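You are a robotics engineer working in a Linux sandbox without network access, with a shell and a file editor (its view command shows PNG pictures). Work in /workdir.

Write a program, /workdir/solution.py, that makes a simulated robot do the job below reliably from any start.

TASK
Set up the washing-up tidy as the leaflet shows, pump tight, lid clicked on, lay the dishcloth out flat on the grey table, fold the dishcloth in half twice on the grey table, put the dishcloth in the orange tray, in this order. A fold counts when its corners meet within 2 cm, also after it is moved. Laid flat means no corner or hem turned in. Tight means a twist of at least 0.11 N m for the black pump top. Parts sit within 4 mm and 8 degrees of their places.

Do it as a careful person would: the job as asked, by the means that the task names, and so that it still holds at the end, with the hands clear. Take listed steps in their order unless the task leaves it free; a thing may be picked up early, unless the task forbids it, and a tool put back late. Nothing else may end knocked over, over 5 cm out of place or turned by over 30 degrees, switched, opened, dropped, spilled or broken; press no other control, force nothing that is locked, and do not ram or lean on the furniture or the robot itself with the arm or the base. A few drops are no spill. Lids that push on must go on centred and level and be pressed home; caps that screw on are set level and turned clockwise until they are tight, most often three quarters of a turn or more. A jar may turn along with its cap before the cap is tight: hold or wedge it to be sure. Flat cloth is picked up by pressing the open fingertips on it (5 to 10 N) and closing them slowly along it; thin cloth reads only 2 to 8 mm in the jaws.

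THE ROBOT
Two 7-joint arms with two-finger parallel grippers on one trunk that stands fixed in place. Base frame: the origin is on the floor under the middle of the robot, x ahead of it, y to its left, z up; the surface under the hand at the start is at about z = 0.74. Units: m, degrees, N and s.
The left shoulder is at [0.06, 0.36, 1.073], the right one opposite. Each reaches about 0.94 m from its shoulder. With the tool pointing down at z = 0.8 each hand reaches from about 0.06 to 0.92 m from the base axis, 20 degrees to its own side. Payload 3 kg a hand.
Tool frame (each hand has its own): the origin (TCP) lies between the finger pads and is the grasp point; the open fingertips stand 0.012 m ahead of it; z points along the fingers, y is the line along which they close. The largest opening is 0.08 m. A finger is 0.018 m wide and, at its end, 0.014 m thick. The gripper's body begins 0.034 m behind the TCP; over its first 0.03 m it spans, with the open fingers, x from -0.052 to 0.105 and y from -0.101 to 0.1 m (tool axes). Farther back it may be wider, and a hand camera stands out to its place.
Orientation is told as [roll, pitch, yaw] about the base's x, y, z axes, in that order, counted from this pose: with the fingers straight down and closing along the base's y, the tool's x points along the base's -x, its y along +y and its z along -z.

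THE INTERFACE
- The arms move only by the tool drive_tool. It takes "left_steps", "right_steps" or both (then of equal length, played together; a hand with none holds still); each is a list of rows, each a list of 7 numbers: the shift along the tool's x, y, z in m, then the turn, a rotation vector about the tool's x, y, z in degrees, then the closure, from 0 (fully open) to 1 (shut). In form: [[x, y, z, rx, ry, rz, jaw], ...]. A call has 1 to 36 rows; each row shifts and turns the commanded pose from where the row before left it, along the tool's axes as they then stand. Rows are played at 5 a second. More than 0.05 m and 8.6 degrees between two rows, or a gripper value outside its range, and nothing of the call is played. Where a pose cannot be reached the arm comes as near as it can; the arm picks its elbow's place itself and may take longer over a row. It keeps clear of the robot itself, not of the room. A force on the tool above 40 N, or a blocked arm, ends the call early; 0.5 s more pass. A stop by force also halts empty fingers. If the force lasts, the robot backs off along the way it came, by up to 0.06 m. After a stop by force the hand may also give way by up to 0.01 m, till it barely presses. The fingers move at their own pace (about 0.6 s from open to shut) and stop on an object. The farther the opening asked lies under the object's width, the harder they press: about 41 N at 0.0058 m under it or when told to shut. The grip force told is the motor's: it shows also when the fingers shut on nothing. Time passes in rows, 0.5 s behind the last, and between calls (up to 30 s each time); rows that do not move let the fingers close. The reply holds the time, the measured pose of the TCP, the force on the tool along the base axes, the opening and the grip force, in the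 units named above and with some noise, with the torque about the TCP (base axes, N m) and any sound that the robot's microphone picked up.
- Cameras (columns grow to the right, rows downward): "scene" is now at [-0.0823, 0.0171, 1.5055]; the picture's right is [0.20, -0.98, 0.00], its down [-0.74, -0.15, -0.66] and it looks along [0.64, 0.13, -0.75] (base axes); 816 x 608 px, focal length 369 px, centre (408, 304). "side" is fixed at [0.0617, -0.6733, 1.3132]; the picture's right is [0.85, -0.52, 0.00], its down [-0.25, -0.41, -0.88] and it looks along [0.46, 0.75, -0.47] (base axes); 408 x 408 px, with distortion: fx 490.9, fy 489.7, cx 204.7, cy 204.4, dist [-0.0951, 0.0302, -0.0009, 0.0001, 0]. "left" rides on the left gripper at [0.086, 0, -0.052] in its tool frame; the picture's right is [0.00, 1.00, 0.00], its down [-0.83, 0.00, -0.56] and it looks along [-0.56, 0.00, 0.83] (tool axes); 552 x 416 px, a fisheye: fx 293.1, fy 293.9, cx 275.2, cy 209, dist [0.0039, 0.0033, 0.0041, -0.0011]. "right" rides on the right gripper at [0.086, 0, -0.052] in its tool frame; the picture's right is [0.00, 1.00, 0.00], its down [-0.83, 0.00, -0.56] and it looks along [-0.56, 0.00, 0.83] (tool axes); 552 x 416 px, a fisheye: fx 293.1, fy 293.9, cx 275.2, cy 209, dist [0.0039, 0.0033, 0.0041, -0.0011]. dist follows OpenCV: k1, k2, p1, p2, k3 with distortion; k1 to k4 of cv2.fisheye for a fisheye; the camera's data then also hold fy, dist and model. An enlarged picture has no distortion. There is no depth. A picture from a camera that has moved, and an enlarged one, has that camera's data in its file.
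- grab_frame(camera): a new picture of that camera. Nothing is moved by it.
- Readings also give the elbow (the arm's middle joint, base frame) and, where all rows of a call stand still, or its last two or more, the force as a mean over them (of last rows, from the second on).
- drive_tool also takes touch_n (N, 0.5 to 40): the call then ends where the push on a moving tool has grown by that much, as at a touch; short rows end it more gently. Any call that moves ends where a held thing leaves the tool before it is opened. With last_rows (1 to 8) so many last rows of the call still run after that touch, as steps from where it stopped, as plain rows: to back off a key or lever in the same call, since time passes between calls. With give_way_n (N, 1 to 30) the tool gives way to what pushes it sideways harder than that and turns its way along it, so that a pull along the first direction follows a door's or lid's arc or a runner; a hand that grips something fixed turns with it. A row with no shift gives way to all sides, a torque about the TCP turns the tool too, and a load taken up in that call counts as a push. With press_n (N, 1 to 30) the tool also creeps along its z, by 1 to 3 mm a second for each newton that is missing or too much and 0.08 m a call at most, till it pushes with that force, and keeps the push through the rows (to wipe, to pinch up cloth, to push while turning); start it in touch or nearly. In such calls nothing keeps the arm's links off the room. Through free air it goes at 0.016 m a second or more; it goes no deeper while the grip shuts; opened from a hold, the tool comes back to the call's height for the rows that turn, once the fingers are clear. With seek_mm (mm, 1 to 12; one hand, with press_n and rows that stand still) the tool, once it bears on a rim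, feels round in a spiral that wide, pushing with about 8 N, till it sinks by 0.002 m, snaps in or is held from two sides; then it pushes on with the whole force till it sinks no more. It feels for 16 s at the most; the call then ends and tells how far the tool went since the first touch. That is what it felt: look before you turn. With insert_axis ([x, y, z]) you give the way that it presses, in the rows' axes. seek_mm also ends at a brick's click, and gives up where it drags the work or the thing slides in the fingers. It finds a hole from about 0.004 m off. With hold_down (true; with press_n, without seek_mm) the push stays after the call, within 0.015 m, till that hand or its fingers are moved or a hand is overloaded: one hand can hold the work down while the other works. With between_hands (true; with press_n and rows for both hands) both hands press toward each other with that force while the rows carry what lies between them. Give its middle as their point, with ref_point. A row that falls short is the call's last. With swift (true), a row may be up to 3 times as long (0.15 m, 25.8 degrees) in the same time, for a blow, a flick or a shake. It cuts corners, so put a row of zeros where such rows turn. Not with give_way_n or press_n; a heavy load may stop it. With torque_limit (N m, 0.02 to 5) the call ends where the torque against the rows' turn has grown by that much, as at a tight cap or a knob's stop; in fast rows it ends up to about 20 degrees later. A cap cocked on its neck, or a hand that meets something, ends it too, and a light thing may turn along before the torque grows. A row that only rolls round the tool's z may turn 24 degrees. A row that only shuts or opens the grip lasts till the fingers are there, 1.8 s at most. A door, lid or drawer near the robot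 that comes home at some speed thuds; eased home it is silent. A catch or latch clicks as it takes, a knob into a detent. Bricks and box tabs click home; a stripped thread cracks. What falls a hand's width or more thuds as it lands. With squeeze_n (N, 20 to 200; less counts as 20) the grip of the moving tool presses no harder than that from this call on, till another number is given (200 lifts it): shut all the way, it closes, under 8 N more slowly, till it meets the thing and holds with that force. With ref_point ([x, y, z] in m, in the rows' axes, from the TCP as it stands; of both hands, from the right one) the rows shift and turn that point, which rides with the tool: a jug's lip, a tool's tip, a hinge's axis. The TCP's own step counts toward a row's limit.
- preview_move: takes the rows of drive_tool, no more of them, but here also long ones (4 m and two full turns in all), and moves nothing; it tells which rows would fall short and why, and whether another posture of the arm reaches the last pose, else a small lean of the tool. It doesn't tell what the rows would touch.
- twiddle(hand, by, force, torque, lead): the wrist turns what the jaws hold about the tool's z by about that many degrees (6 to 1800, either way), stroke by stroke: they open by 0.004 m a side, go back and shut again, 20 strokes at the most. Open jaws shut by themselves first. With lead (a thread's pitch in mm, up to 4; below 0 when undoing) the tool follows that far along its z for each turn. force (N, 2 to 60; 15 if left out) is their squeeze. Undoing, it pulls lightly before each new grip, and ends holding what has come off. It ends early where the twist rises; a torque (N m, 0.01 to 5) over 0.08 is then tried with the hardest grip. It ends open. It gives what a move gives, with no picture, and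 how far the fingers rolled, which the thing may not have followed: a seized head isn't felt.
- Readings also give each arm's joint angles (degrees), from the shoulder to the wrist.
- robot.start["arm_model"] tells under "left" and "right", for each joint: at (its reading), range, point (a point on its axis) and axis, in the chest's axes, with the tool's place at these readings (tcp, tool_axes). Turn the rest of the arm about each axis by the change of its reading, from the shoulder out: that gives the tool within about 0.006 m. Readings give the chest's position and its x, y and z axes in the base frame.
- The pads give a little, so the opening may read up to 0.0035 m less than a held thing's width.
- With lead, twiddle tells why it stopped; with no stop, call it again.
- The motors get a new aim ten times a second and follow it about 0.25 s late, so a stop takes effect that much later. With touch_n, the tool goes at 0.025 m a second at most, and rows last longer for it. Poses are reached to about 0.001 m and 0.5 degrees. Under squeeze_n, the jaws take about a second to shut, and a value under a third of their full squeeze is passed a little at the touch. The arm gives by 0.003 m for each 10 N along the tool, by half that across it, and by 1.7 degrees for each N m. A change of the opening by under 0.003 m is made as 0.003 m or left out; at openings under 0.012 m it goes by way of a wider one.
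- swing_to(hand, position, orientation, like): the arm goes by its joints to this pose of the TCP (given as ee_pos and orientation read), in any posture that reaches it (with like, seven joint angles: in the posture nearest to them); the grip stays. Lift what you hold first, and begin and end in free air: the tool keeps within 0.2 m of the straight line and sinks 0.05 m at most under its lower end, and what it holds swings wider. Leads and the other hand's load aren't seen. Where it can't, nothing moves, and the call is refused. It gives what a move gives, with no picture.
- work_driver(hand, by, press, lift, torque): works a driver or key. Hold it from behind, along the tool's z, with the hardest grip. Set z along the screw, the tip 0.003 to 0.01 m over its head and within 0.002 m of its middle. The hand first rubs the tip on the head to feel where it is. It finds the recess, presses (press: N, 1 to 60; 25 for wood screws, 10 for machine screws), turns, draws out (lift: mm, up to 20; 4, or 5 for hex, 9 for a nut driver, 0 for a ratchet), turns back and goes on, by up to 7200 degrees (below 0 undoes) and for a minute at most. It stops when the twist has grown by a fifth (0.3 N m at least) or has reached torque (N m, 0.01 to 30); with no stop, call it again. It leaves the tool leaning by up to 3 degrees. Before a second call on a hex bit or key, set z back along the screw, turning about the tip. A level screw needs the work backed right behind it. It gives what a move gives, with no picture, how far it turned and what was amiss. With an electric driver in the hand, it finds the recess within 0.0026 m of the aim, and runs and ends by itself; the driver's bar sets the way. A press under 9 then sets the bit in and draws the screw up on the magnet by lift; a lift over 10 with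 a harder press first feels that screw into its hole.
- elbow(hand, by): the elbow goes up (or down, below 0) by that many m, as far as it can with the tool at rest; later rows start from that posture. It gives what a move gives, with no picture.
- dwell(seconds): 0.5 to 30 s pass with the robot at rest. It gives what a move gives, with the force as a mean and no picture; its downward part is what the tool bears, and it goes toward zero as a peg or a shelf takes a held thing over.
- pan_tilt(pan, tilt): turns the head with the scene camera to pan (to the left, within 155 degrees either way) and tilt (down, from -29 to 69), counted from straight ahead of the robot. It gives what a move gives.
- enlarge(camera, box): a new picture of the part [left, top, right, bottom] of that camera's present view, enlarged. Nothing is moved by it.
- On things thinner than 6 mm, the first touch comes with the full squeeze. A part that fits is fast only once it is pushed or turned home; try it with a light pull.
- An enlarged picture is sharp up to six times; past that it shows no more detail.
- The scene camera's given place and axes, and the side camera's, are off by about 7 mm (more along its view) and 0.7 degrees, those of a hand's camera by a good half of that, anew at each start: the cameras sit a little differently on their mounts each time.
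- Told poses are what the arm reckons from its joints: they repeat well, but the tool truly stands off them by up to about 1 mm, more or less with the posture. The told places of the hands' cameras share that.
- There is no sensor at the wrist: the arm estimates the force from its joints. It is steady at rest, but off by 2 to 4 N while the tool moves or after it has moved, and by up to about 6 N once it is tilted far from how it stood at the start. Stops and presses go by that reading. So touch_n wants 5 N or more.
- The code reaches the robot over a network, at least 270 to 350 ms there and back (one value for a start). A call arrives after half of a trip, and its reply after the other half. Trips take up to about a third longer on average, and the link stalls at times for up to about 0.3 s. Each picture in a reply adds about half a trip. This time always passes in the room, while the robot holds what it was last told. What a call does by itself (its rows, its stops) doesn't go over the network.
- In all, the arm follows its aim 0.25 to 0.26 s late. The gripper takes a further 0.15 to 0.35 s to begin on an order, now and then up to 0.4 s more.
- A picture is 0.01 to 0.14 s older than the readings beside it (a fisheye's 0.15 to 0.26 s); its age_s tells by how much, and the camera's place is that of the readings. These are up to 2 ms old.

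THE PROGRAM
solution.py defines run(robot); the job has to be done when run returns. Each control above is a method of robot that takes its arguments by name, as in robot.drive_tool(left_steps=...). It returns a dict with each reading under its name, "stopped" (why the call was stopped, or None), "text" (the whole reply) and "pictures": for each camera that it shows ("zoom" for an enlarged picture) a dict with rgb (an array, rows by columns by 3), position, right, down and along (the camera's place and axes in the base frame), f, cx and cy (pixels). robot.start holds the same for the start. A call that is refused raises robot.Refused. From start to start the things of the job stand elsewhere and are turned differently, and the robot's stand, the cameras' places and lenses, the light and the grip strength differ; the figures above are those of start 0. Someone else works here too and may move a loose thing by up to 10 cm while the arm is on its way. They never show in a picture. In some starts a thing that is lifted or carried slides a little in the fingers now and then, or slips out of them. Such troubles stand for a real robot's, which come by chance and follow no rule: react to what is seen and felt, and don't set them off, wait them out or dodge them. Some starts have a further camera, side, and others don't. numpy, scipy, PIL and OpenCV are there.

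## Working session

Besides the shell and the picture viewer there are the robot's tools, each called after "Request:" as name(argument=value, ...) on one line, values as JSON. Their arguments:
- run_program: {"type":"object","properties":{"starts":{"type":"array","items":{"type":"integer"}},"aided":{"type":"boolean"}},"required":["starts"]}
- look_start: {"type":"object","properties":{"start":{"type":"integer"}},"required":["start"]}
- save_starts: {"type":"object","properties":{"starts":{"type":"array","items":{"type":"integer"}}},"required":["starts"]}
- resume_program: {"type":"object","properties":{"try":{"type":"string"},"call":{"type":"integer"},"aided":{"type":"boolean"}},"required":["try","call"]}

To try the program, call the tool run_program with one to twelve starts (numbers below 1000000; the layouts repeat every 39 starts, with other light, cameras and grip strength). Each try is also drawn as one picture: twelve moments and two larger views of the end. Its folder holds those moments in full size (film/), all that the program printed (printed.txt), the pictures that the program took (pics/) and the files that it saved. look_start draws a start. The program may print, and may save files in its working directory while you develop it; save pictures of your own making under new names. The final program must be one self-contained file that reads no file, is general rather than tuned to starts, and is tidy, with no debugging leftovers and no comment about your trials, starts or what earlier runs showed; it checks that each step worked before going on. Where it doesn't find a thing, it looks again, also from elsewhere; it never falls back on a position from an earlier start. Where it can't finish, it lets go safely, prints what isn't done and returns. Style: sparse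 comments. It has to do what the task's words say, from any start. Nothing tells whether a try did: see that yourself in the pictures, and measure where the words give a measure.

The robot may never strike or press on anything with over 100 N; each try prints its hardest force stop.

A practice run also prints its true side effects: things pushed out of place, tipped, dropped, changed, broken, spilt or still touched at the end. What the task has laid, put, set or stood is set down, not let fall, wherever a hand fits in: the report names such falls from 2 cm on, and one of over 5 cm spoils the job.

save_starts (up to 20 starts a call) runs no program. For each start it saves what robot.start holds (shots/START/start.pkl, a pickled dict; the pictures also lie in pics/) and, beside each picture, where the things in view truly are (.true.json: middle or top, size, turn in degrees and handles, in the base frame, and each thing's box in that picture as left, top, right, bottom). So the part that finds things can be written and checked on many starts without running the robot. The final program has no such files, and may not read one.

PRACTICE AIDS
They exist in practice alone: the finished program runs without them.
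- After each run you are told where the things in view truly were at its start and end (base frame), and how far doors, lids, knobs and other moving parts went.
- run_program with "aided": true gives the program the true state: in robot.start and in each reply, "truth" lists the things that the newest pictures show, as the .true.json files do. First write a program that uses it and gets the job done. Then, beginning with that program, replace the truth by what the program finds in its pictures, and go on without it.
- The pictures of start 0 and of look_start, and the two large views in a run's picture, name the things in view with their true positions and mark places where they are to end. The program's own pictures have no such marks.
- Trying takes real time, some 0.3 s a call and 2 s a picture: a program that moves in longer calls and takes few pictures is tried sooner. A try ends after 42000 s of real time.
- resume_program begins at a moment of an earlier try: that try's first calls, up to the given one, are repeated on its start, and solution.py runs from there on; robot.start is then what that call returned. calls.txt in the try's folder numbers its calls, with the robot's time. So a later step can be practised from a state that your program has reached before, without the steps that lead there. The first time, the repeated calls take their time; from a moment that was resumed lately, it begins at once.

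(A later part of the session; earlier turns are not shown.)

```bash
cd /workdir; cat src/a_core.py
```

```text
"""Sets up the washing-up tidy, lays the dishcloth flat, folds it twice and puts it in the tray."""
from collections import namedtuple
from contextlib import suppress

import cv2
import numpy as np
from scipy import ndimage
from scipy.optimize import least_squares
from scipy.spatial.transform import Rotation

TABLE = 0.74
AHEAD, LEFT, UP = np.eye(3)
OPEN = 0.08
GIVE = 0.00045  # m per N that the arm yields downward


class Trouble(Exception):
    """A step did not work out."""


# ---------------------------------------------------------------- geometry

def vec(*parts):
    return np.hstack(parts).astype(float)


def norm(v):
    return np.linalg.norm(v, axis=-1)


def unit(v):
    return v / np.maximum(norm(v), 1e-12)[..., None]


def wrap(angle, period=360.0):
    return (angle + period / 2) % period - period / 2


def heading(angle):
    a = np.radians(angle)
    return np.stack([np.cos(a), np.sin(a), np.zeros_like(a)], -1)


def bearing(v):
    return np.degrees(np.arctan2(v[..., 1], v[..., 0]))


def at_height(p, z):
    return vec(p[:2], z)


def spin(rotvec):
    return Rotation.from_rotvec(rotvec, degrees=True).as_matrix()


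def spin_of(matrix):
    return Rotation.from_matrix(matrix).as_rotvec(degrees=True)


def tool_axes(yaw, pitch=0.0, roll=0.0):
    return Rotation.from_euler('xyz', [roll, pitch, yaw], degrees=True).as_matrix() * [-1, 1, -1]


def apply(matrix, v):
    return (matrix @ v[..., None])[..., 0]


def spins(rotvecs):
    return spin(rotvecs.reshape(-1, 3)).reshape(rotvecs.shape + (3,))


def lattice(*ranges):
    return np.stack(np.meshgrid(*ranges, indexing='ij'), -1).reshape(-1, len(ranges))


def balls(points, radius=0.0):
    points = np.atleast_2d(points)
    return np.c_[points, np.full(len(points), radius)]


# ---------------------------------------------------------------- obstacles

def box(centre, size, axes=np.eye(3)):
    def distance(points):
        d = np.abs((points - centre) @ axes) - np.asarray(size) / 2
        return norm(np.maximum(d, 0)) + np.minimum(d.max(-1), 0)
    return distance


def cylinder(foot, axis, radius, low, high):
    def distance(points):
        d = points - foot
        along = d @ axis
        across = np.sqrt(np.maximum((d * d).sum(-1) - along ** 2, 0)) - radius
        beyond = np.maximum(low - along, along - high)
        return np.hypot(np.maximum(across, 0), np.maximum(beyond, 0)) + np.minimum(np.maximum(across, beyond), 0)
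    return distance


def half_space(point, normal):
    return lambda points: (points - point) @ normal


def cluster(spheres):
    def distance(points):
        squares = (points ** 2).sum(-1)[..., None] - 2 * points @ spheres[:, :3].T + (spheres[:, :3] ** 2).sum(-1)
        return (np.sqrt(np.maximum(squares, 0)) - spheres[:, 3]).min(-1)
    return distance


def clearance(solids, spheres):
    """Least distance of each set of spheres (..., n, 4) from the solids."""
    least = np.full(spheres.shape[:-2], 1.0)
    for solid in solids:
        least = np.minimum(least, (solid(spheres[..., :3]) - spheres[..., 3]).min(-1))
    return least


def separation(first, second):
    """Least distance between two sets of spheres (..., n, 4)."""
    a, b = first[..., :3], second[..., :3]
    squares = (a ** 2).sum(-1)[..., :, None] - 2 * a @ np.swapaxes(b, -1, -2) + (b ** 2).sum(-1)[..., None, :]
    return (np.sqrt(np.maximum(squares, 0)) - first[..., :, None, 3] - second[..., None, :, 3]).min((-1, -2))


def carried(spheres, pos, axes):
    centres = spheres[:, :3] @ np.swapaxes(axes, -1, -2) + pos[..., None, :]
    return np.concatenate([centres, np.broadcast_to(spheres[:, 3:], centres.shape[:-1] + (1,))], -1)


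def finger_spheres(gap):
    outline = [(0, 0.012), (0.014, 0.012), (0, -0.002), (0.016, -0.002), (0.021, -0.014), (0.027, -0.027)]
    return balls([(x, side * (gap / 2 + y), z) for side in (-1, 1) for x in (-0.009, 0, 0.009) for y, z in outline])


PALM = np.vstack([
    balls(lattice([-0.012, 0.012], np.linspace(-0.093, 0.093, 15), [-0.043]), 0.009),
    balls(lattice([0], np.linspace(-0.082, 0.082, 7), [-0.062, -0.09]), 0.022),
    balls(lattice([-0.043], [-0.008, 0.008], [-0.051, -0.073]), 0.01),
    balls([(0.094, 0, -0.062)], 0.021),
    balls(np.linspace((0.03, 0, -0.09), (0.075, 0, -0.07), 5), 0.009),
    balls(lattice([0], [0], [-0.125, -0.155, -0.2]), 0.046),
    balls(lattice([0], [-0.075, 0.075], [-0.13]), 0.026)])
HULL = np.vstack([PALM[PALM[:, 3] > 0.02], balls(lattice([0], [-0.035, 0, 0.035], [-0.012]), 0.025), balls((-0.038, 0, -0.062), 0.019)])


# ---------------------------------------------------------------- kinematics

class Chain:
    """Kinematics of one arm, for many postures at once (angles in degrees)."""

    def __init__(self, model, chest, chest_axes, side):
        frame = np.array(chest_axes, float).T
        self.at = np.array(model['at'], float)
        self.low, self.high = np.array(model['range'], float).T
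        self.points = np.array(model['point']) @ frame.T + chest
        self.axes = unit(np.array(model['axis']) @ frame.T)
        self.tcp = frame @ model['tcp'] + chest
        self.tool = Rotation.from_matrix(frame @ np.array(model['tool_axes']).T).as_matrix()
        shoulder, _, upper, elbow, wrist, _, last = self.points
        ahead = self.axes[4] * np.sign(self.axes[4] @ (wrist - elbow))
        inward = -side * self.axes[5]
        self.flesh = {
            2: np.vstack([balls(np.linspace(shoulder, upper, 4)[1:], 0.075), balls(elbow + side * 0.05 * self.axes[3], 0.066)]),
            3: np.vstack([balls(elbow - side * 0.05 * self.axes[3], 0.066), balls(wrist - 0.37 * ahead, 0.07)]),
            4: np.vstack([balls([wrist - d * ahead for d in (0.3, 0.24)], 0.064),
                          balls([wrist - d * ahead + s * inward for d, s in ((0.18, 0.04), (0.12, 0.07), (0.06, 0.08))], 0.052),
                          balls(wrist + 0.07 * inward, 0.061)]),
            5: np.vstack([balls(np.linspace(wrist, last - 0.145 * self.tool[:, 2], 3), 0.054), balls(last - 0.045 * self.tool[:, 2], 0.05)])}

    def links(self, q):
        turn, shift, frames = np.eye(3), np.zeros(3), []
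        for i in range(7):
            a = np.radians(q[..., i] - self.at[i])[..., None, None]
            k = np.cross(np.eye(3), self.axes[i])
            step = np.eye(3) + np.sin(a) * k + (1 - np.cos(a)) * (k @ k)
            shift = shift + apply(turn, self.points[i] - step @ self.points[i])
            turn = turn @ step
            frames.append((turn, shift))
        return frames

    def pose(self, q):
        turn, shift = self.links(q)[-1]
        return turn @ self.tcp + shift, turn @ self.tool

    def spheres(self, q):
        frames = self.links(q)
        return np.concatenate([carried(s, frames[i][1], frames[i][0]) for i, s in self.flesh.items()], -2)

    def approach(self, q, pos, axes, rounds, swivel=None):
        """Least joint motion toward the pose; with swivel, the elbow goes that far out of the arm's upright plane."""
        for _ in range(rounds):
            frames = self.links(q)
            points = np.stack([turn @ p + shift for (turn, shift), p in zip(frames, self.points)], -2)
            hinges = np.stack([turn @ a for (turn, _), a in zip(frames, self.axes)], -2)
            turn, shift = frames[-1]
            now = turn @ self.tcp + shift
            twist = 0.5 * np.cross(turn @ self.tool, axes, axis=-2).sum(-1)
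            error = np.concatenate([pos - now, 0.3 * twist], -1)
            slope = np.concatenate([np.cross(hinges, now[..., None, :] - points), 0.3 * hinges], -1)
            if swivel is not None:
                across = unit(np.cross(UP, points[..., 4, :] - self.points[0]))
                out = ((points[..., 3, :] - self.points[0]) * across).sum(-1)
                lever = (np.cross(hinges, points[..., 3:4, :] - points) * across[..., None, :]).sum(-1) * (np.arange(7) < 3)
                error = np.concatenate([error, 0.3 * (swivel - out)[..., None]], -1)
                slope = np.concatenate([slope, 0.3 * lever[..., None]], -1)
            damped = np.swapaxes(slope, -1, -2) @ slope + 2e-5 * np.eye(error.shape[-1])
            step = np.degrees(slope @ np.linalg.solve(damped, error[..., None]))[..., 0]
            q = q + step / np.maximum(np.abs(step).max(-1, keepdims=True) / 25, 1)
        return q

    def solve(self, pos, axes, swivel):
        wrist = pos - 0.207 * axes[..., 2] - self.points[0]
        q = np.zeros(pos.shape[:-1] + (7,)) + [0, 0, 0, 120, 0, 60, 0]
        q[..., 0] = bearing(wrist) * self.axes[0, 2]
        q[..., 1] = np.interp(norm(wrist[..., :2]), [0.3, 0.55, 0.8], [-35, 5, 65])
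        q[..., 3] = np.interp(norm(wrist), [0.3, 0.55, 0.8], [165, 125, 45])
        for _ in range(2):
            turn, _ = self.links(q)[-1]
            now = turn @ self.tool
            rest = np.swapaxes(now, -1, -2) @ axes
            roll = np.degrees(np.arctan2(rest[..., 1, 0] - rest[..., 0, 1], rest[..., 0, 0] + rest[..., 1, 1]))
            q[..., 6] += roll * np.sign(self.axes[6] @ self.tool[:, 2])
            q = self.approach(q, pos, axes, 9, swivel)
        middle = (self.low + self.high) / 2
        return self.approach(middle + wrap(q - middle), pos, axes, 3)

    def follow(self, q, positions, axes):
        """Postures along a path (first index), and for each step whether the arm gets there in comfort."""
        path = []
        for p, a in zip(positions, axes):
            q = self.approach(q, p, a, 3)
            path.append(q)
        path = np.array(path)
        p, a = self.pose(path)
        reached = (norm(p - positions) < 0.001) & (np.abs(a - axes).max((-1, -2)) < 0.01)
        return path, reached & (self.leeway(path) > 3) & (path[..., 3] > 30)

    def leeway(self, q):
        return np.minimum(q - self.low, self.high - q).min(-1)


# ---------------------------------------------------------------- the robot

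Pose = namedtuple('Pose', 'pos axes')
Station = namedtuple('Station', 'cost pos axes above q room tag')


class Hand:
    def __init__(self, body, name, side):
        start = body.robot.start
        self.body, self.name, self.side = body, name, side
        self.chain = Chain(start['arm_model'][name], np.array(start['chest position']), start['chest axes'], side)
        self.load = np.zeros((0, 4))
        self.read(start)
        self.aim = Pose(self.pos, self.axes)
        self.jaw = self.closure

    def read(self, reply):
        if self.name + '_ee_pos' in reply:
            self.pos, angles, self.force, self.torque, self.q = (
                np.array(reply[f'{self.name}_{key}'], float) for key in ('ee_pos', 'orientation', 'ft_force', 'ft_torque', 'joint angles'))
            self.axes = tool_axes(*angles[::-1])
            self.gap = reply[self.name + '_finger_gap']
            self.closure = 1.0 if reply[self.name + '_grasp_force'] > 5 else float(np.clip(1 - self.gap / OPEN, 0, 1))

    @property
    def other(self):
        return self.body.right if self.side > 0 else self.body.left

    def spheres(self, q, load=None):
        load = self.load if load is None else load
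        own = np.vstack([PALM, finger_spheres(self.gap), load])
        return np.concatenate([self.chain.spheres(q), carried(own, *self.chain.pose(q))], -2)

    def hull(self, q):
        return np.concatenate([self.chain.spheres(q), carried(HULL, *self.chain.pose(q))], -2)

    def bulk(self):
        return cluster(self.hull(self.q))

    def stations(self, options, solids, gap, rise, margin=0.003, load=None, near=(), alone=False, keep=40):
        """Ranks tool poses (pos, axes, cost, tag) that can be reached straight down from `rise` above.

        The solids in `near` only have to clear the palm and the arm.
        """
        pos, axes, cost = (np.array([o[i] for o in options], float) for i in range(3))
        fingers = finger_spheres(gap) if load is None else np.vstack([finger_spheres(gap), load])
        solids, near, mate = list(solids), list(near), [] if alone else [self.other.bulk()]
        room = clearance(solids + near, carried(PALM, pos, axes))
        for share in (0, 0.15, 0.4, 1):
            ok = room > margin
            lifted = pos[ok] + share * rise * UP
            room[ok] = np.minimum(room[ok], clearance(solids, carried(fingers, lifted, axes[ok])))
            if share:
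                room[ok] = np.minimum(room[ok], clearance(solids + near, carried(PALM, lifted, axes[ok])))
        wrist = norm(pos - 0.207 * axes[..., 2] - self.chain.points[0])
        usable = np.flatnonzero((room > margin) & (wrist < 0.81))
        order = usable[np.argsort((cost + crowding(room))[usable])]
        found = []
        for first in range(0, len(order), keep):
            swivels = -self.side * np.array([0, 0.07, 0.15, -0.07])
            index = np.repeat(order[first:first + keep], len(swivels))
            swivel = np.tile(swivels, len(index) // len(swivels))
            heights = np.linspace(0, rise, 2 + int(rise / 0.03))[:, None, None] * UP
            q = self.chain.solve(pos[index], axes[index], swivel)
            path, fine = self.chain.follow(q, pos[index] + heights, np.broadcast_to(axes[index], (len(heights),) + axes[index].shape))
            arm_room = clearance(solids + near + mate, self.chain.spheres(path)).min(0)
            hand_room = clearance(mate, carried(PALM, pos[index] + heights, axes[index])).min(0)
            strain = (np.maximum(15 - self.chain.leeway(path).min(0), 0) / 10 + np.maximum(12 - np.abs(path[..., 5]).min(0), 0) / 6
                      + np.maximum(45 - path[..., 3].min(0), 0) / 15 + np.abs(path[-1] - self.q).max(-1) / 300 + (q[:, 2] / 90) ** 2)
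            total = cost[index] + crowding(room[index]) + crowding(np.minimum(arm_room, hand_room) / 2) + strain
            for k in np.flatnonzero(fine.all(0) & (arm_room > margin + 0.003) & (hand_room > 0.01)):
                i = index[k]
                found.append(Station(total[k], pos[i], axes[i], pos[i] + rise * UP, path[-1, k], room[i], options[i][3]))
            if len(found) > 5:
                break
        return sorted(found, key=lambda s: s.cost)

    def swing_room(self, start, end, solids, level):
        """Clearance of a move by the joints, or -1 if it strays or tips what is held."""
        q = np.linspace(start, end, 3 + int(np.abs(end - start).max() / 4))
        pos, axes = self.chain.pose(q)
        line = np.linspace(pos[0], pos[-1], 20)
        stray = norm(pos[:, None] - line).min(1).max() > 0.17 or pos[:, 2].min() < min(pos[0, 2], pos[-1, 2]) - 0.04
        if stray or (level and (axes[:, 2] @ axes[0, 2]).min() < np.cos(np.radians(level))):
            return -1
        room = clearance(solids, self.spheres(q))
        needed = np.minimum(np.minimum(room[0] + 0.002 * np.arange(len(q)), room[-1] + 0.002 * np.arange(len(q))[::-1]) - 0.003, 0.025)
        return (room - needed).min()

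    def route(self, goal, solids, level=None):
        solids = list(solids) + [self.other.bulk()]
        if self.swing_room(self.q, goal, solids, level) > 0:
            return [goal]
        (start_pos, start_axes), (end_pos, end_axes) = self.chain.pose(self.q), self.chain.pose(goal)
        random = np.random.default_rng(0)
        for attempt in range(60):
            count = 1 + attempt % 3
            shares = (np.arange(count) + random.uniform(0.2, 0.8, count) if attempt > 2 else np.arange(count) + 0.5) / count
            q = self.q + shares[:, None] * (goal - self.q)
            pos = start_pos + shares[:, None] * (end_pos - start_pos)
            pos = pos + [0, -0.03 * self.side, 0.03] + random.uniform(-1, 1, (count, 3)) * min(0.004 * attempt, 0.12) + 0.002 * attempt * UP
            axes = self.chain.pose(q)[1]
            if level:
                lean = np.cross(apply(axes, start_axes[2]), UP)
                axes = spin(np.degrees(np.arcsin(np.clip(norm(lean), 0, 1)))[:, None] * unit(lean)) @ axes
            q = self.chain.approach(q, pos, axes, 8)
            stops = [self.q, *q, goal]
            free = self.chain.leeway(q).min() > 3 and clearance(solids, self.spheres(q)).min() > 0.02
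            if free and all(self.swing_room(a, b, solids, level) > 0 for a, b in zip(stops, stops[1:])):
                return stops[1:]
        return None

    def swing(self, stations, solids, level=None):
        """Goes above the first of the stations to which there is a free way."""
        for station in stations[:8]:
            route = self.route(station.q, solids, level)
            if route is None:
                continue
            try:
                for q in route:
                    pos, axes = (station.above, station.axes) if q is route[-1] else self.chain.pose(q)
                    angles = Rotation.from_matrix(axes * [-1, 1, -1]).as_euler('xyz', degrees=True)
                    reply = self.body.call('swing_to', hand=self.name, position=pos.tolist(), orientation=angles.tolist(), like=q.tolist())
                    self.aim = Pose(self.pos, self.axes) if reply['stopped'] else Pose(pos, axes)
                    if reply['stopped']:
                        raise Trouble(f'the {self.name} arm was stopped: {reply["stopped"]}')
                return station
            except self.body.robot.Refused as e:
                log('   REFUSED', e)  #DEV
                continue
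        raise Trouble(f'there is no free way for the {self.name} arm')

    def go_home(self, solids):
        pos = vec(0.4, 0.36 if self.side > 0 else -0.48, 1.1)
        if norm(self.pos - pos) > 0.03:
            self.swing(self.stations([(pos, tool_axes(yaw), abs(yaw) / 50, None) for yaw in (0, -20, 20)], solids, self.gap, 0.0), solids)

    def park(self, solids):
        try:
            self.go_home(solids)
        except Trouble:
            self.other.go_home(solids)
            self.go_home(solids)

    def rows(self, poses):
        rows = []
        for pos, axes, jaw in poses:
            rows.append([*((pos - self.aim.pos) @ self.aim.axes).tolist(), *spin_of(self.aim.axes.T @ axes).tolist(), float(jaw)])
            self.aim, self.jaw = Pose(pos, axes), float(jaw)
        return rows

    def resync(self, stopped, pressed):
        """Rows count from the commanded pose, which stops and presses shift."""
        if stopped:
            self.aim = Pose(self.pos, self.axes)
            if abs(self.closure - self.jaw) > 0.05:
                self.jaw = self.closure
        elif pressed:
            self.aim = Pose(self.pos - GIVE * self.force[2] * UP, self.aim.axes)
        elif norm(self.force) < 7 and (norm(self.aim.pos - self.pos) > 0.005 or norm(spin_of(self.aim.axes @ self.axes.T)) > 1.5):
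            self.aim = Pose(self.pos, self.axes)

    def path(self, pos=None, axes=None, step=0.03, turn=7.0, count=1, start=None):
        start = start or self.aim
        shift = np.zeros(3) if pos is None else pos - start[0]
        rotvec = np.zeros(3) if axes is None else spin_of(axes @ start[1].T)
        count = int(max(count, np.ceil(norm(shift) / step), np.ceil(norm(rotvec) / turn)))
        return [(start[0] + s * shift, spin(s * rotvec) @ start[1], self.jaw) for s in np.arange(1, count + 1) / count]

    def move(self, pos=None, axes=None, step=0.03, turn=7.0, count=1, **options):
        return self.body.play({self: self.path(pos, axes, step, turn, count)}, **options)

    def set_gap(self, gap, **options):
        self.jaw = float(np.clip(1 - gap / OPEN, 0, 1))
        return self.move(**options)

    def press(self, force, rows, **options):
        return self.move(count=rows, press_n=force, insert_axis=(-UP @ self.axes).tolist(), **options)


def crowding(room):
    return 3 * np.exp(-np.maximum(room, 0) / 0.007)


class Body:
    def __init__(self, robot):
        self.robot = robot
        self.left, self.right = Hand(self, 'left', 1), Hand(self, 'right', -1)
        self.heard = ''

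    def call(self, control, **arguments):
        reply = getattr(self.robot, control)(**arguments)
        self.left.read(reply)
        self.right.read(reply)
        self.heard += str(reply.get('heard') or '')
        trace(self, control, arguments, reply)  #DEV
        return reply

    def play(self, paths, **options):
        rows = {hand.name + '_steps': hand.rows(poses) for hand, poses in paths.items()}
        for first in range(0, len(next(iter(rows.values()))), 36):
            reply = self.call('drive_tool', **{key: r[first:first + 36] for key, r in rows.items()}, **options)
            if reply['stopped']:
                break
        for hand in paths:
            hand.resync(reply['stopped'], 'press_n' in options)
        return reply
```

```bash
cd /workdir; cat src/b_room.py src/h_run.py; cat dev/keep.py dev/r_mix.py dev/devhead.py dev/ks.py dev/z5.py
```

```text
# ---------------------------------------------------------------- the things

# Round parts as stacked cylinders (radius, from, to) on their own z axis; the pump's spout lies along its x.
ROUND = {
    'bottle': [(0.025, 0, 0.076), (0.02, 0.076, 0.082), (0.013, 0.082, 0.0993)],
    'dish': [(0.028, 0, 0.028)],
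    'brush': [(0.0235, 0, 0.03), (0.016, 0.03, 0.064)],
    'tin': [(0.022, 0, 0.075)],
    'lid': [(0.0225, 0, 0.017)],
    'pump': [(0.003, 0, 0.05), (0.017, 0.05, 0.066), (0.01, 0.066, 0.09)]}
BOXES = {'base': (0.216, 0.08, 0.022), 'block': (0.048, 0.048, 0.056), 'tray': (0.19, 0.24, 0.022)}
WELLS = {'bottle': (-0.07, 0.026), 'dish': (0.0, 0.029), 'tin': (0.07, 0.023)}
STACKED = {'pump': ('bottle', 0.04), 'brush': ('dish', 0.004), 'lid': ('tin', 0.069)}
# In the leaflet's order: the heights to grip each part at, its width there, and how much higher it stands on the rim of its seat.
Part = namedtuple('Part', 'grips width rim')
PARTS = {'bottle': Part((0.069, 0.074), 0.05, 0.016), 'pump': Part((0.062,), 0.034, 0.0095), 'dish': Part((0.029,), 0.056, 0.016),
         'brush': Part((0.052,), 0.032, 0.024), 'tin': Part((0.052, 0.062), 0.044, 0.016), 'lid': Part((0.0185,), 0.045, 0.006)}
WELL_FLOOR = 0.006
COLLAR = 0.058


def upright(pos, yaw=0.0):
    return Pose(np.array(pos, float), spin(yaw * UP))


def on(pose, local):
    return pose.pos + np.asarray(local, float) @ pose.axes.T


def solids_of(name, pose):
    if name in BOXES:
        return [box(on(pose, UP * BOXES[name][2] / 2), BOXES[name], pose.axes)]
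    solids = [cylinder(pose.pos, pose.axes[:, 2], *part) for part in ROUND[name]]
    if name == 'pump':
        solids.append(box(on(pose, (0.02, 0, 0.086)), (0.028, 0.008, 0.008), pose.axes))
    return solids


def spheres_of(name, pose):
    rims = [(r * np.cos(a), r * np.sin(a), z) for r, *ends in ROUND[name] for z in ends for a in np.arange(8) * np.pi / 4]
    return balls(on(pose, rims), 0.002)


class Room:
    """What is known of where things are. The table stands square to the robot, between a wall on the left and a counter."""

    def __init__(self):
        self.things, self.fitted, self.lifted, self.offered = {}, [], set(), None
        self.front, self.wall = 0.24, 0.53
        self.cloth = np.zeros((0, 4))

    def solids(self, *without):
        solids = [half_space(TABLE * UP, UP), half_space(vec(0, self.wall, 0), vec(0, -1, 0)),
                  half_space(vec(self.front + 0.71, 0, 0), vec(-1, 0, 0)),
                  box(vec(self.front + 0.4, self.wall - 1.4, 0.5), (0.9, 1.0, 0.86)),
                  box(vec(-0.03, 0, TABLE / 2), (0.36, 1.1, TABLE)), cylinder(vec(-0.15, 0, 0), UP, 0.1, 0, 1.7)]
        if 'base' not in self.things:
            return solids + [box(vec(0.7, 0.1, TABLE), (0.9, 1.2, 0.25)), box(vec(0.9, 0.3, TABLE), (0.4, 0.8, 0.56))]
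        solids.append(box(vec(self.leaflet_foot() + 0.096, self.wall - 0.29, TABLE + 0.1325), (0.012, 0.58, 0.335), spin([0, 36, 0])))
        if len(self.cloth) and 'cloth' not in without:
            solids.append(cluster(self.cloth))
        return solids + [s for name, pose in self.things.items() if name not in without for s in solids_of(name, pose)]

    def leaflet_foot(self):
        """The leaflet leans back from a line behind the base."""
        return max(self.front + 0.45, on(self.things['base'], lattice([-0.108, 0.108], [-0.04, 0.04], [0]))[:, 0].max())

    def seat(self, name):
        if name in WELLS:
            return on(self.things['base'], (WELLS[name][0], 0, WELL_FLOOR))
        holder, height = STACKED[name]
        return self.things[holder].pos + height * UP

    def move_base(self, pose):
        self.things['base'] = pose
        for name in self.fitted:
            self.things[name] = Pose(self.seat(name), self.things[name].axes)
def run(robot):
    body, room = Body(robot), Room()
    eyes = Eyes(body, room)
    jobs = {'setting up the tidy': Tidy, 'laying out, folding and stowing the dishcloth': Laundry}
    if start_no() in _LOG.get('cloth first', ()): jobs = dict(list(jobs.items())[::-1])  #DEV
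    try:
        eyes.explore()
        for job, worker in list(jobs.items()):
            worker(body, room, eyes).work()
            del jobs[job]
            log('DONE', job)  #DEV
        print('The tidy is set up and the folded dishcloth is in the tray.')
    except (Trouble, robot.Refused) as trouble:
        log('FAILED', trouble)  #DEV
        print(f'Not done: {"; ".join(jobs)} ({trouble}).')
    for hand in (body.left, body.right):
        with suppress(Trouble):
            hand.park(room.solids())
_look = Eyes.look
def look(self, wide=False):
    got = {}
    call = self.body.call
    def spy(control, **a):
        got['r'] = call(control, **a); return got['r']
    self.body.call = spy
    try: sight = _look(self, wide)
    finally: del self.body.call
    if _LOG.get('keep') and 'runs' in os.getcwd():
        p = dict(got['r']['pictures']['left' if wide else 'zoom']); p['rgb'] = cv2.imencode('.png', np.asarray(p['rgb'], np.uint8))[1]
        with open('sights.pkl', 'ab') as f:
            pickle.dump(dict(tag=_LOG['keep'], n=_LOG['n'], wide=wide, picture=p, holder=self.hand.axes, tcp=self.hand.pos, gap=self.hand.gap, mount=self.mount, grey=self.grey,
                             truth={NAMES.get(k, k): v for k, v in _LOG['truth'].items()}, things={k: tuple(v) for k, v in self.room.things.items()},
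                             edges=(self.room.front, self.room.wall), fitted=list(self.room.fitted), load=self.hand.load), f)
    return sight
Eyes.look = look
def topple(tidy, name, grip, origin, random):
    hand, room = tidy.hand, tidy.room
    solids, options = room.solids()[1:], []
    for k in range(150):
        yaw = random.uniform(0, 360); foot = origin.pos + random.normal(0, 0.02 + k / 3000, 3) * (1, 1, 0)
        if foot[0] < room.front + 0.09 or clearance(solids, spheres_of(name, toppled(name, foot + ROUND[name][-1][-1] / 2 * heading(yaw), yaw))) < 0.008: continue
        for roll in range(0, 360, 90):
            pose = Pose(at_height(foot, TABLE + ROUND[name][0][0] * np.sin(np.radians(55))), spin(yaw * UP) @ spin([0, 55, 0]) @ spin(roll * UP))
            options.append((*tool_on(pose, grip), k / 50, yaw))
    station = hand.swing(hand.stations(options, room.solids(), OPEN, 0.1), room.solids())
    tidy.lower(station.pos, 0.008); hand.set_gap(OPEN); tidy.origin, hand.load = None, np.zeros((0, 4))
    hand.move(station.above)
    log('TOPPLED', name, 'toward', round(station.tag))
    return station.tag
_run, _pick = run, Tidy.pick
def pick(self, name, stations, width):
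    grip = _pick(self, name, stations, width)
    if name in _LOG.get('topple', []):
        _LOG['topple'].remove(name); hand = self.hand
        hand.move(axes=hand.aim.axes @ spin([0, 38, 0])); hand.move(self.origin.pos + 0.03 * UP, touch_n=8)
        hand.set_gap(min(width + 0.03, OPEN)); self.origin = None
        raise Trouble('toppled ' + name)
    return grip
Tidy.pick = pick
def run(robot):
    _LOG['cap'] = 1250; _LOG['cloth first'] = range(78, 117)
    _LOG['topple'] = {117: ['bottle'], 126: ['brush', 'tin'], 131: ['bottle', 'brush'], 134: ['tin']}.get(start_no(), [])
    try: _run(robot)
    except TimeoutError: log('FAILED cap'); print('cap')
    C, op, top = true_cloth()
    print('corners apart %.0f mm, open %.2f' % (1000 * norm(C[:, None] - C).max(), op))
import os, sys, time, pickle
_LOG = {'f': None, 't0': time.time(), 'n': 0, 'truth': {}, 'rec': []}
def log(*a):
    if _LOG['f'] is None:
        _LOG['f'] = open('log.txt', 'w', buffering=1) if 'runs' in os.getcwd() else sys.stdout
        np.set_printoptions(precision=4, suppress=True, linewidth=220)
    print(*a, file=_LOG['f'])
def start_no():
    return int(os.getcwd().split('start')[-1].split('_')[0])
def trace(body, control, arguments, reply):
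    _LOG['n'] += 1
    for t in reply.get('truth', []) or []:
        _LOG['truth'][t['name']] = t
    opts = {k: (np.round(v, 3).tolist() if isinstance(v, (list, float)) else v) for k, v in arguments.items() if not k.endswith('_steps') and k not in ('like', 'position', 'orientation', 'hand', 'insert_axis')}
    hands = [h for h in (body.left, body.right) if h.name + '_steps' in arguments or arguments.get('hand') == h.name]
    n = [len(v) for k, v in arguments.items() if k.endswith('_steps')][:1]
    known = ('stopped', 'text', 't', 'chest position', 'chest axes', 'head pan, tilt', 'pictures', 'truth', 'taken')
    extra = {k: v for k, v in reply.items() if k not in known and not k.startswith(('left', 'right', 'stopped'))}
    s = ' '.join('%s%s o%s F%s T%s g%.4f' % (h.name[0].upper(), h.pos.tolist(), reply[h.name + '_orientation'], h.force.tolist(), np.round(h.torque, 2).tolist(), h.gap) for h in hands if h.name + '_ee_pos' in reply)
    extra.update({k[-10:]: v for k, v in reply.items() if k.endswith('mean force') and any(k.startswith(h.name) for h in hands) and 'press_n' in arguments})
    log('  #%d t%.1f %s%s %s %s %s %s' % (_LOG['n'], reply.get('t', -1), control[:5], n or '', opts or '', s.replace(', ', ','), 'STOP:' + reply['stopped'].split('; the comm')[0].replace('stopped in ', '').replace('the force on the tool changed by as much as was asked', 'touch') if reply.get('stopped') else '', extra or ''))
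    _LOG['rec'].append((control, arguments, {k: v for k, v in reply.items() if k != 'pictures'}))
    if 'runs' in os.getcwd():
        with open('rec.pkl', 'ab') as f: pickle.dump(_LOG['rec'][-1], f)
    if reply.get('t', 0) > _LOG.get('cap', 1e9): raise TimeoutError('cap')
def resumed(robot):
    """Fills in what a resumed start lacks; tells whether this is a resumed run."""
    if 'arm_model' in robot.start and robot.start.get('t', 0) == 0: return False
    s = pickle.load(open('/workdir/shots/0/start.pkl', 'rb'))
    log('resumed with', [k for k in robot.start if not k.startswith(('left', 'right'))])
    robot.start.setdefault('arm_model', s['arm_model'])
    return True
"""Kept sights."""
import sys; sys.path.insert(0,'/workdir/dev')
import pickle, glob, numpy as np, cv2, mod
from mod import *
def kept(d):
    out=[]
    with open(d+'/sights.pkl','rb') as f:
        while True:
            try: out.append(pickle.load(f))
            except EOFError: break
    m=out[-1]['mount']
    for k in out: k['mount']=m; k['dir']=d
    return out
def sight(k):
    p=dict(k['picture']); p['rgb']=cv2.imdecode(p['rgb'],1)
    return Sight(p,k['holder'],k['mount'],k['grey'])
def crop(s,p,half=60,size=240):
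    u,v=s.project(p); M=np.float32([[size/2/half,0,size/2-u*size/2/half],[0,size/2/half,size/2-v*size/2/half]])
    return cv2.warpAffine(np.clip(s.rgb[...,::-1]*1.2,0,255).astype(np.uint8),M,(size,size),flags=cv2.INTER_CUBIC), (lambda q:(s.project(q)@M[:,:2].T+M[:,2]))
def tile(ims,cols,out):
    ims=ims+[np.zeros_like(ims[0])]*(-len(ims)%cols)
    cv2.imwrite(out,np.vstack([np.hstack(ims[i:i+cols]) for i in range(0,len(ims),cols)]))
DIRS=sorted(glob.glob('/workdir/runs/032_start*'))
from ks import *
import time
def hyp(name,S,room,centre,taken):
    up=settle(name,S,scan(name,S,centre,0.29,spin(np.zeros((1,3))),taken),0.008)
    turns=[toppled(name,centre,yaw).axes for yaw in range(0,180 if name=='tin' else 360,15)]
    g=scan('lying '+name,S,centre,0.31,turns,taken+[half_space(room.leaflet_foot()*AHEAD,-AHEAD)],ROUND[name][0][0],0.004)
    mid=on(g,ROUND[name][-1][-1]/2*UP)
    return up,[settle(name,S,toppled(name,mid,bearing(g.axes[:,2])+t),0.012,15) for t in (0,180)]
names=sys.argv[1:] or ('brush','bottle','tin')
for name in names:
  print(name)
  for d in DIRS:
    K=kept(d); row=[]
    room=Room(); room.front,room.wall=K[-1]['edges']; centre=vec(room.front+0.23,room.wall-0.25,TABLE)
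    for tag in ('explore','survey'):
        ks=[k for k in K if k['tag']==tag]; ks=ks[1:4] if tag=='explore' else ks
        src=[k for k in K if k['tag']=='upright brush'][0] if tag=='explore' else ks[0]
        room.things={n:Pose(*p) for n,p in src['things'].items() if n!=name}
        taken=[half_space(vec(room.front,0,0),vec(1,0,0)),half_space(vec(0,room.wall,0),vec(0,-1,0))]+[s for n,p in room.things.items() for s in solids_of(n,p)]
        t0=time.time(); up,ly=hyp(name,[sight(k) for k in ks],room,centre,taken); T=ks[0]['truth'][name]; c=np.array(T['centre'])
        mid=lambda p:norm((on(p,ROUND[name][-1][-1]/2*UP)-c)[:2])*1000
        row.append('%s: up %.2f (%3.0f) '%('LY' if T['tilt']>45 else 'UP',up[1],mid(up[0]))+' '.join('ly %.2f (%3.0f %4.0f)'%(f,mid(p),bearing(p.axes[:,2])) for p,f in ly))
    print(d[-3:],' | '.join(row),[k['tag'].split()[-1] for k in K if k['tag'].startswith('lying '+name)][:1],'%.1fs'%(time.time()-t0))
```

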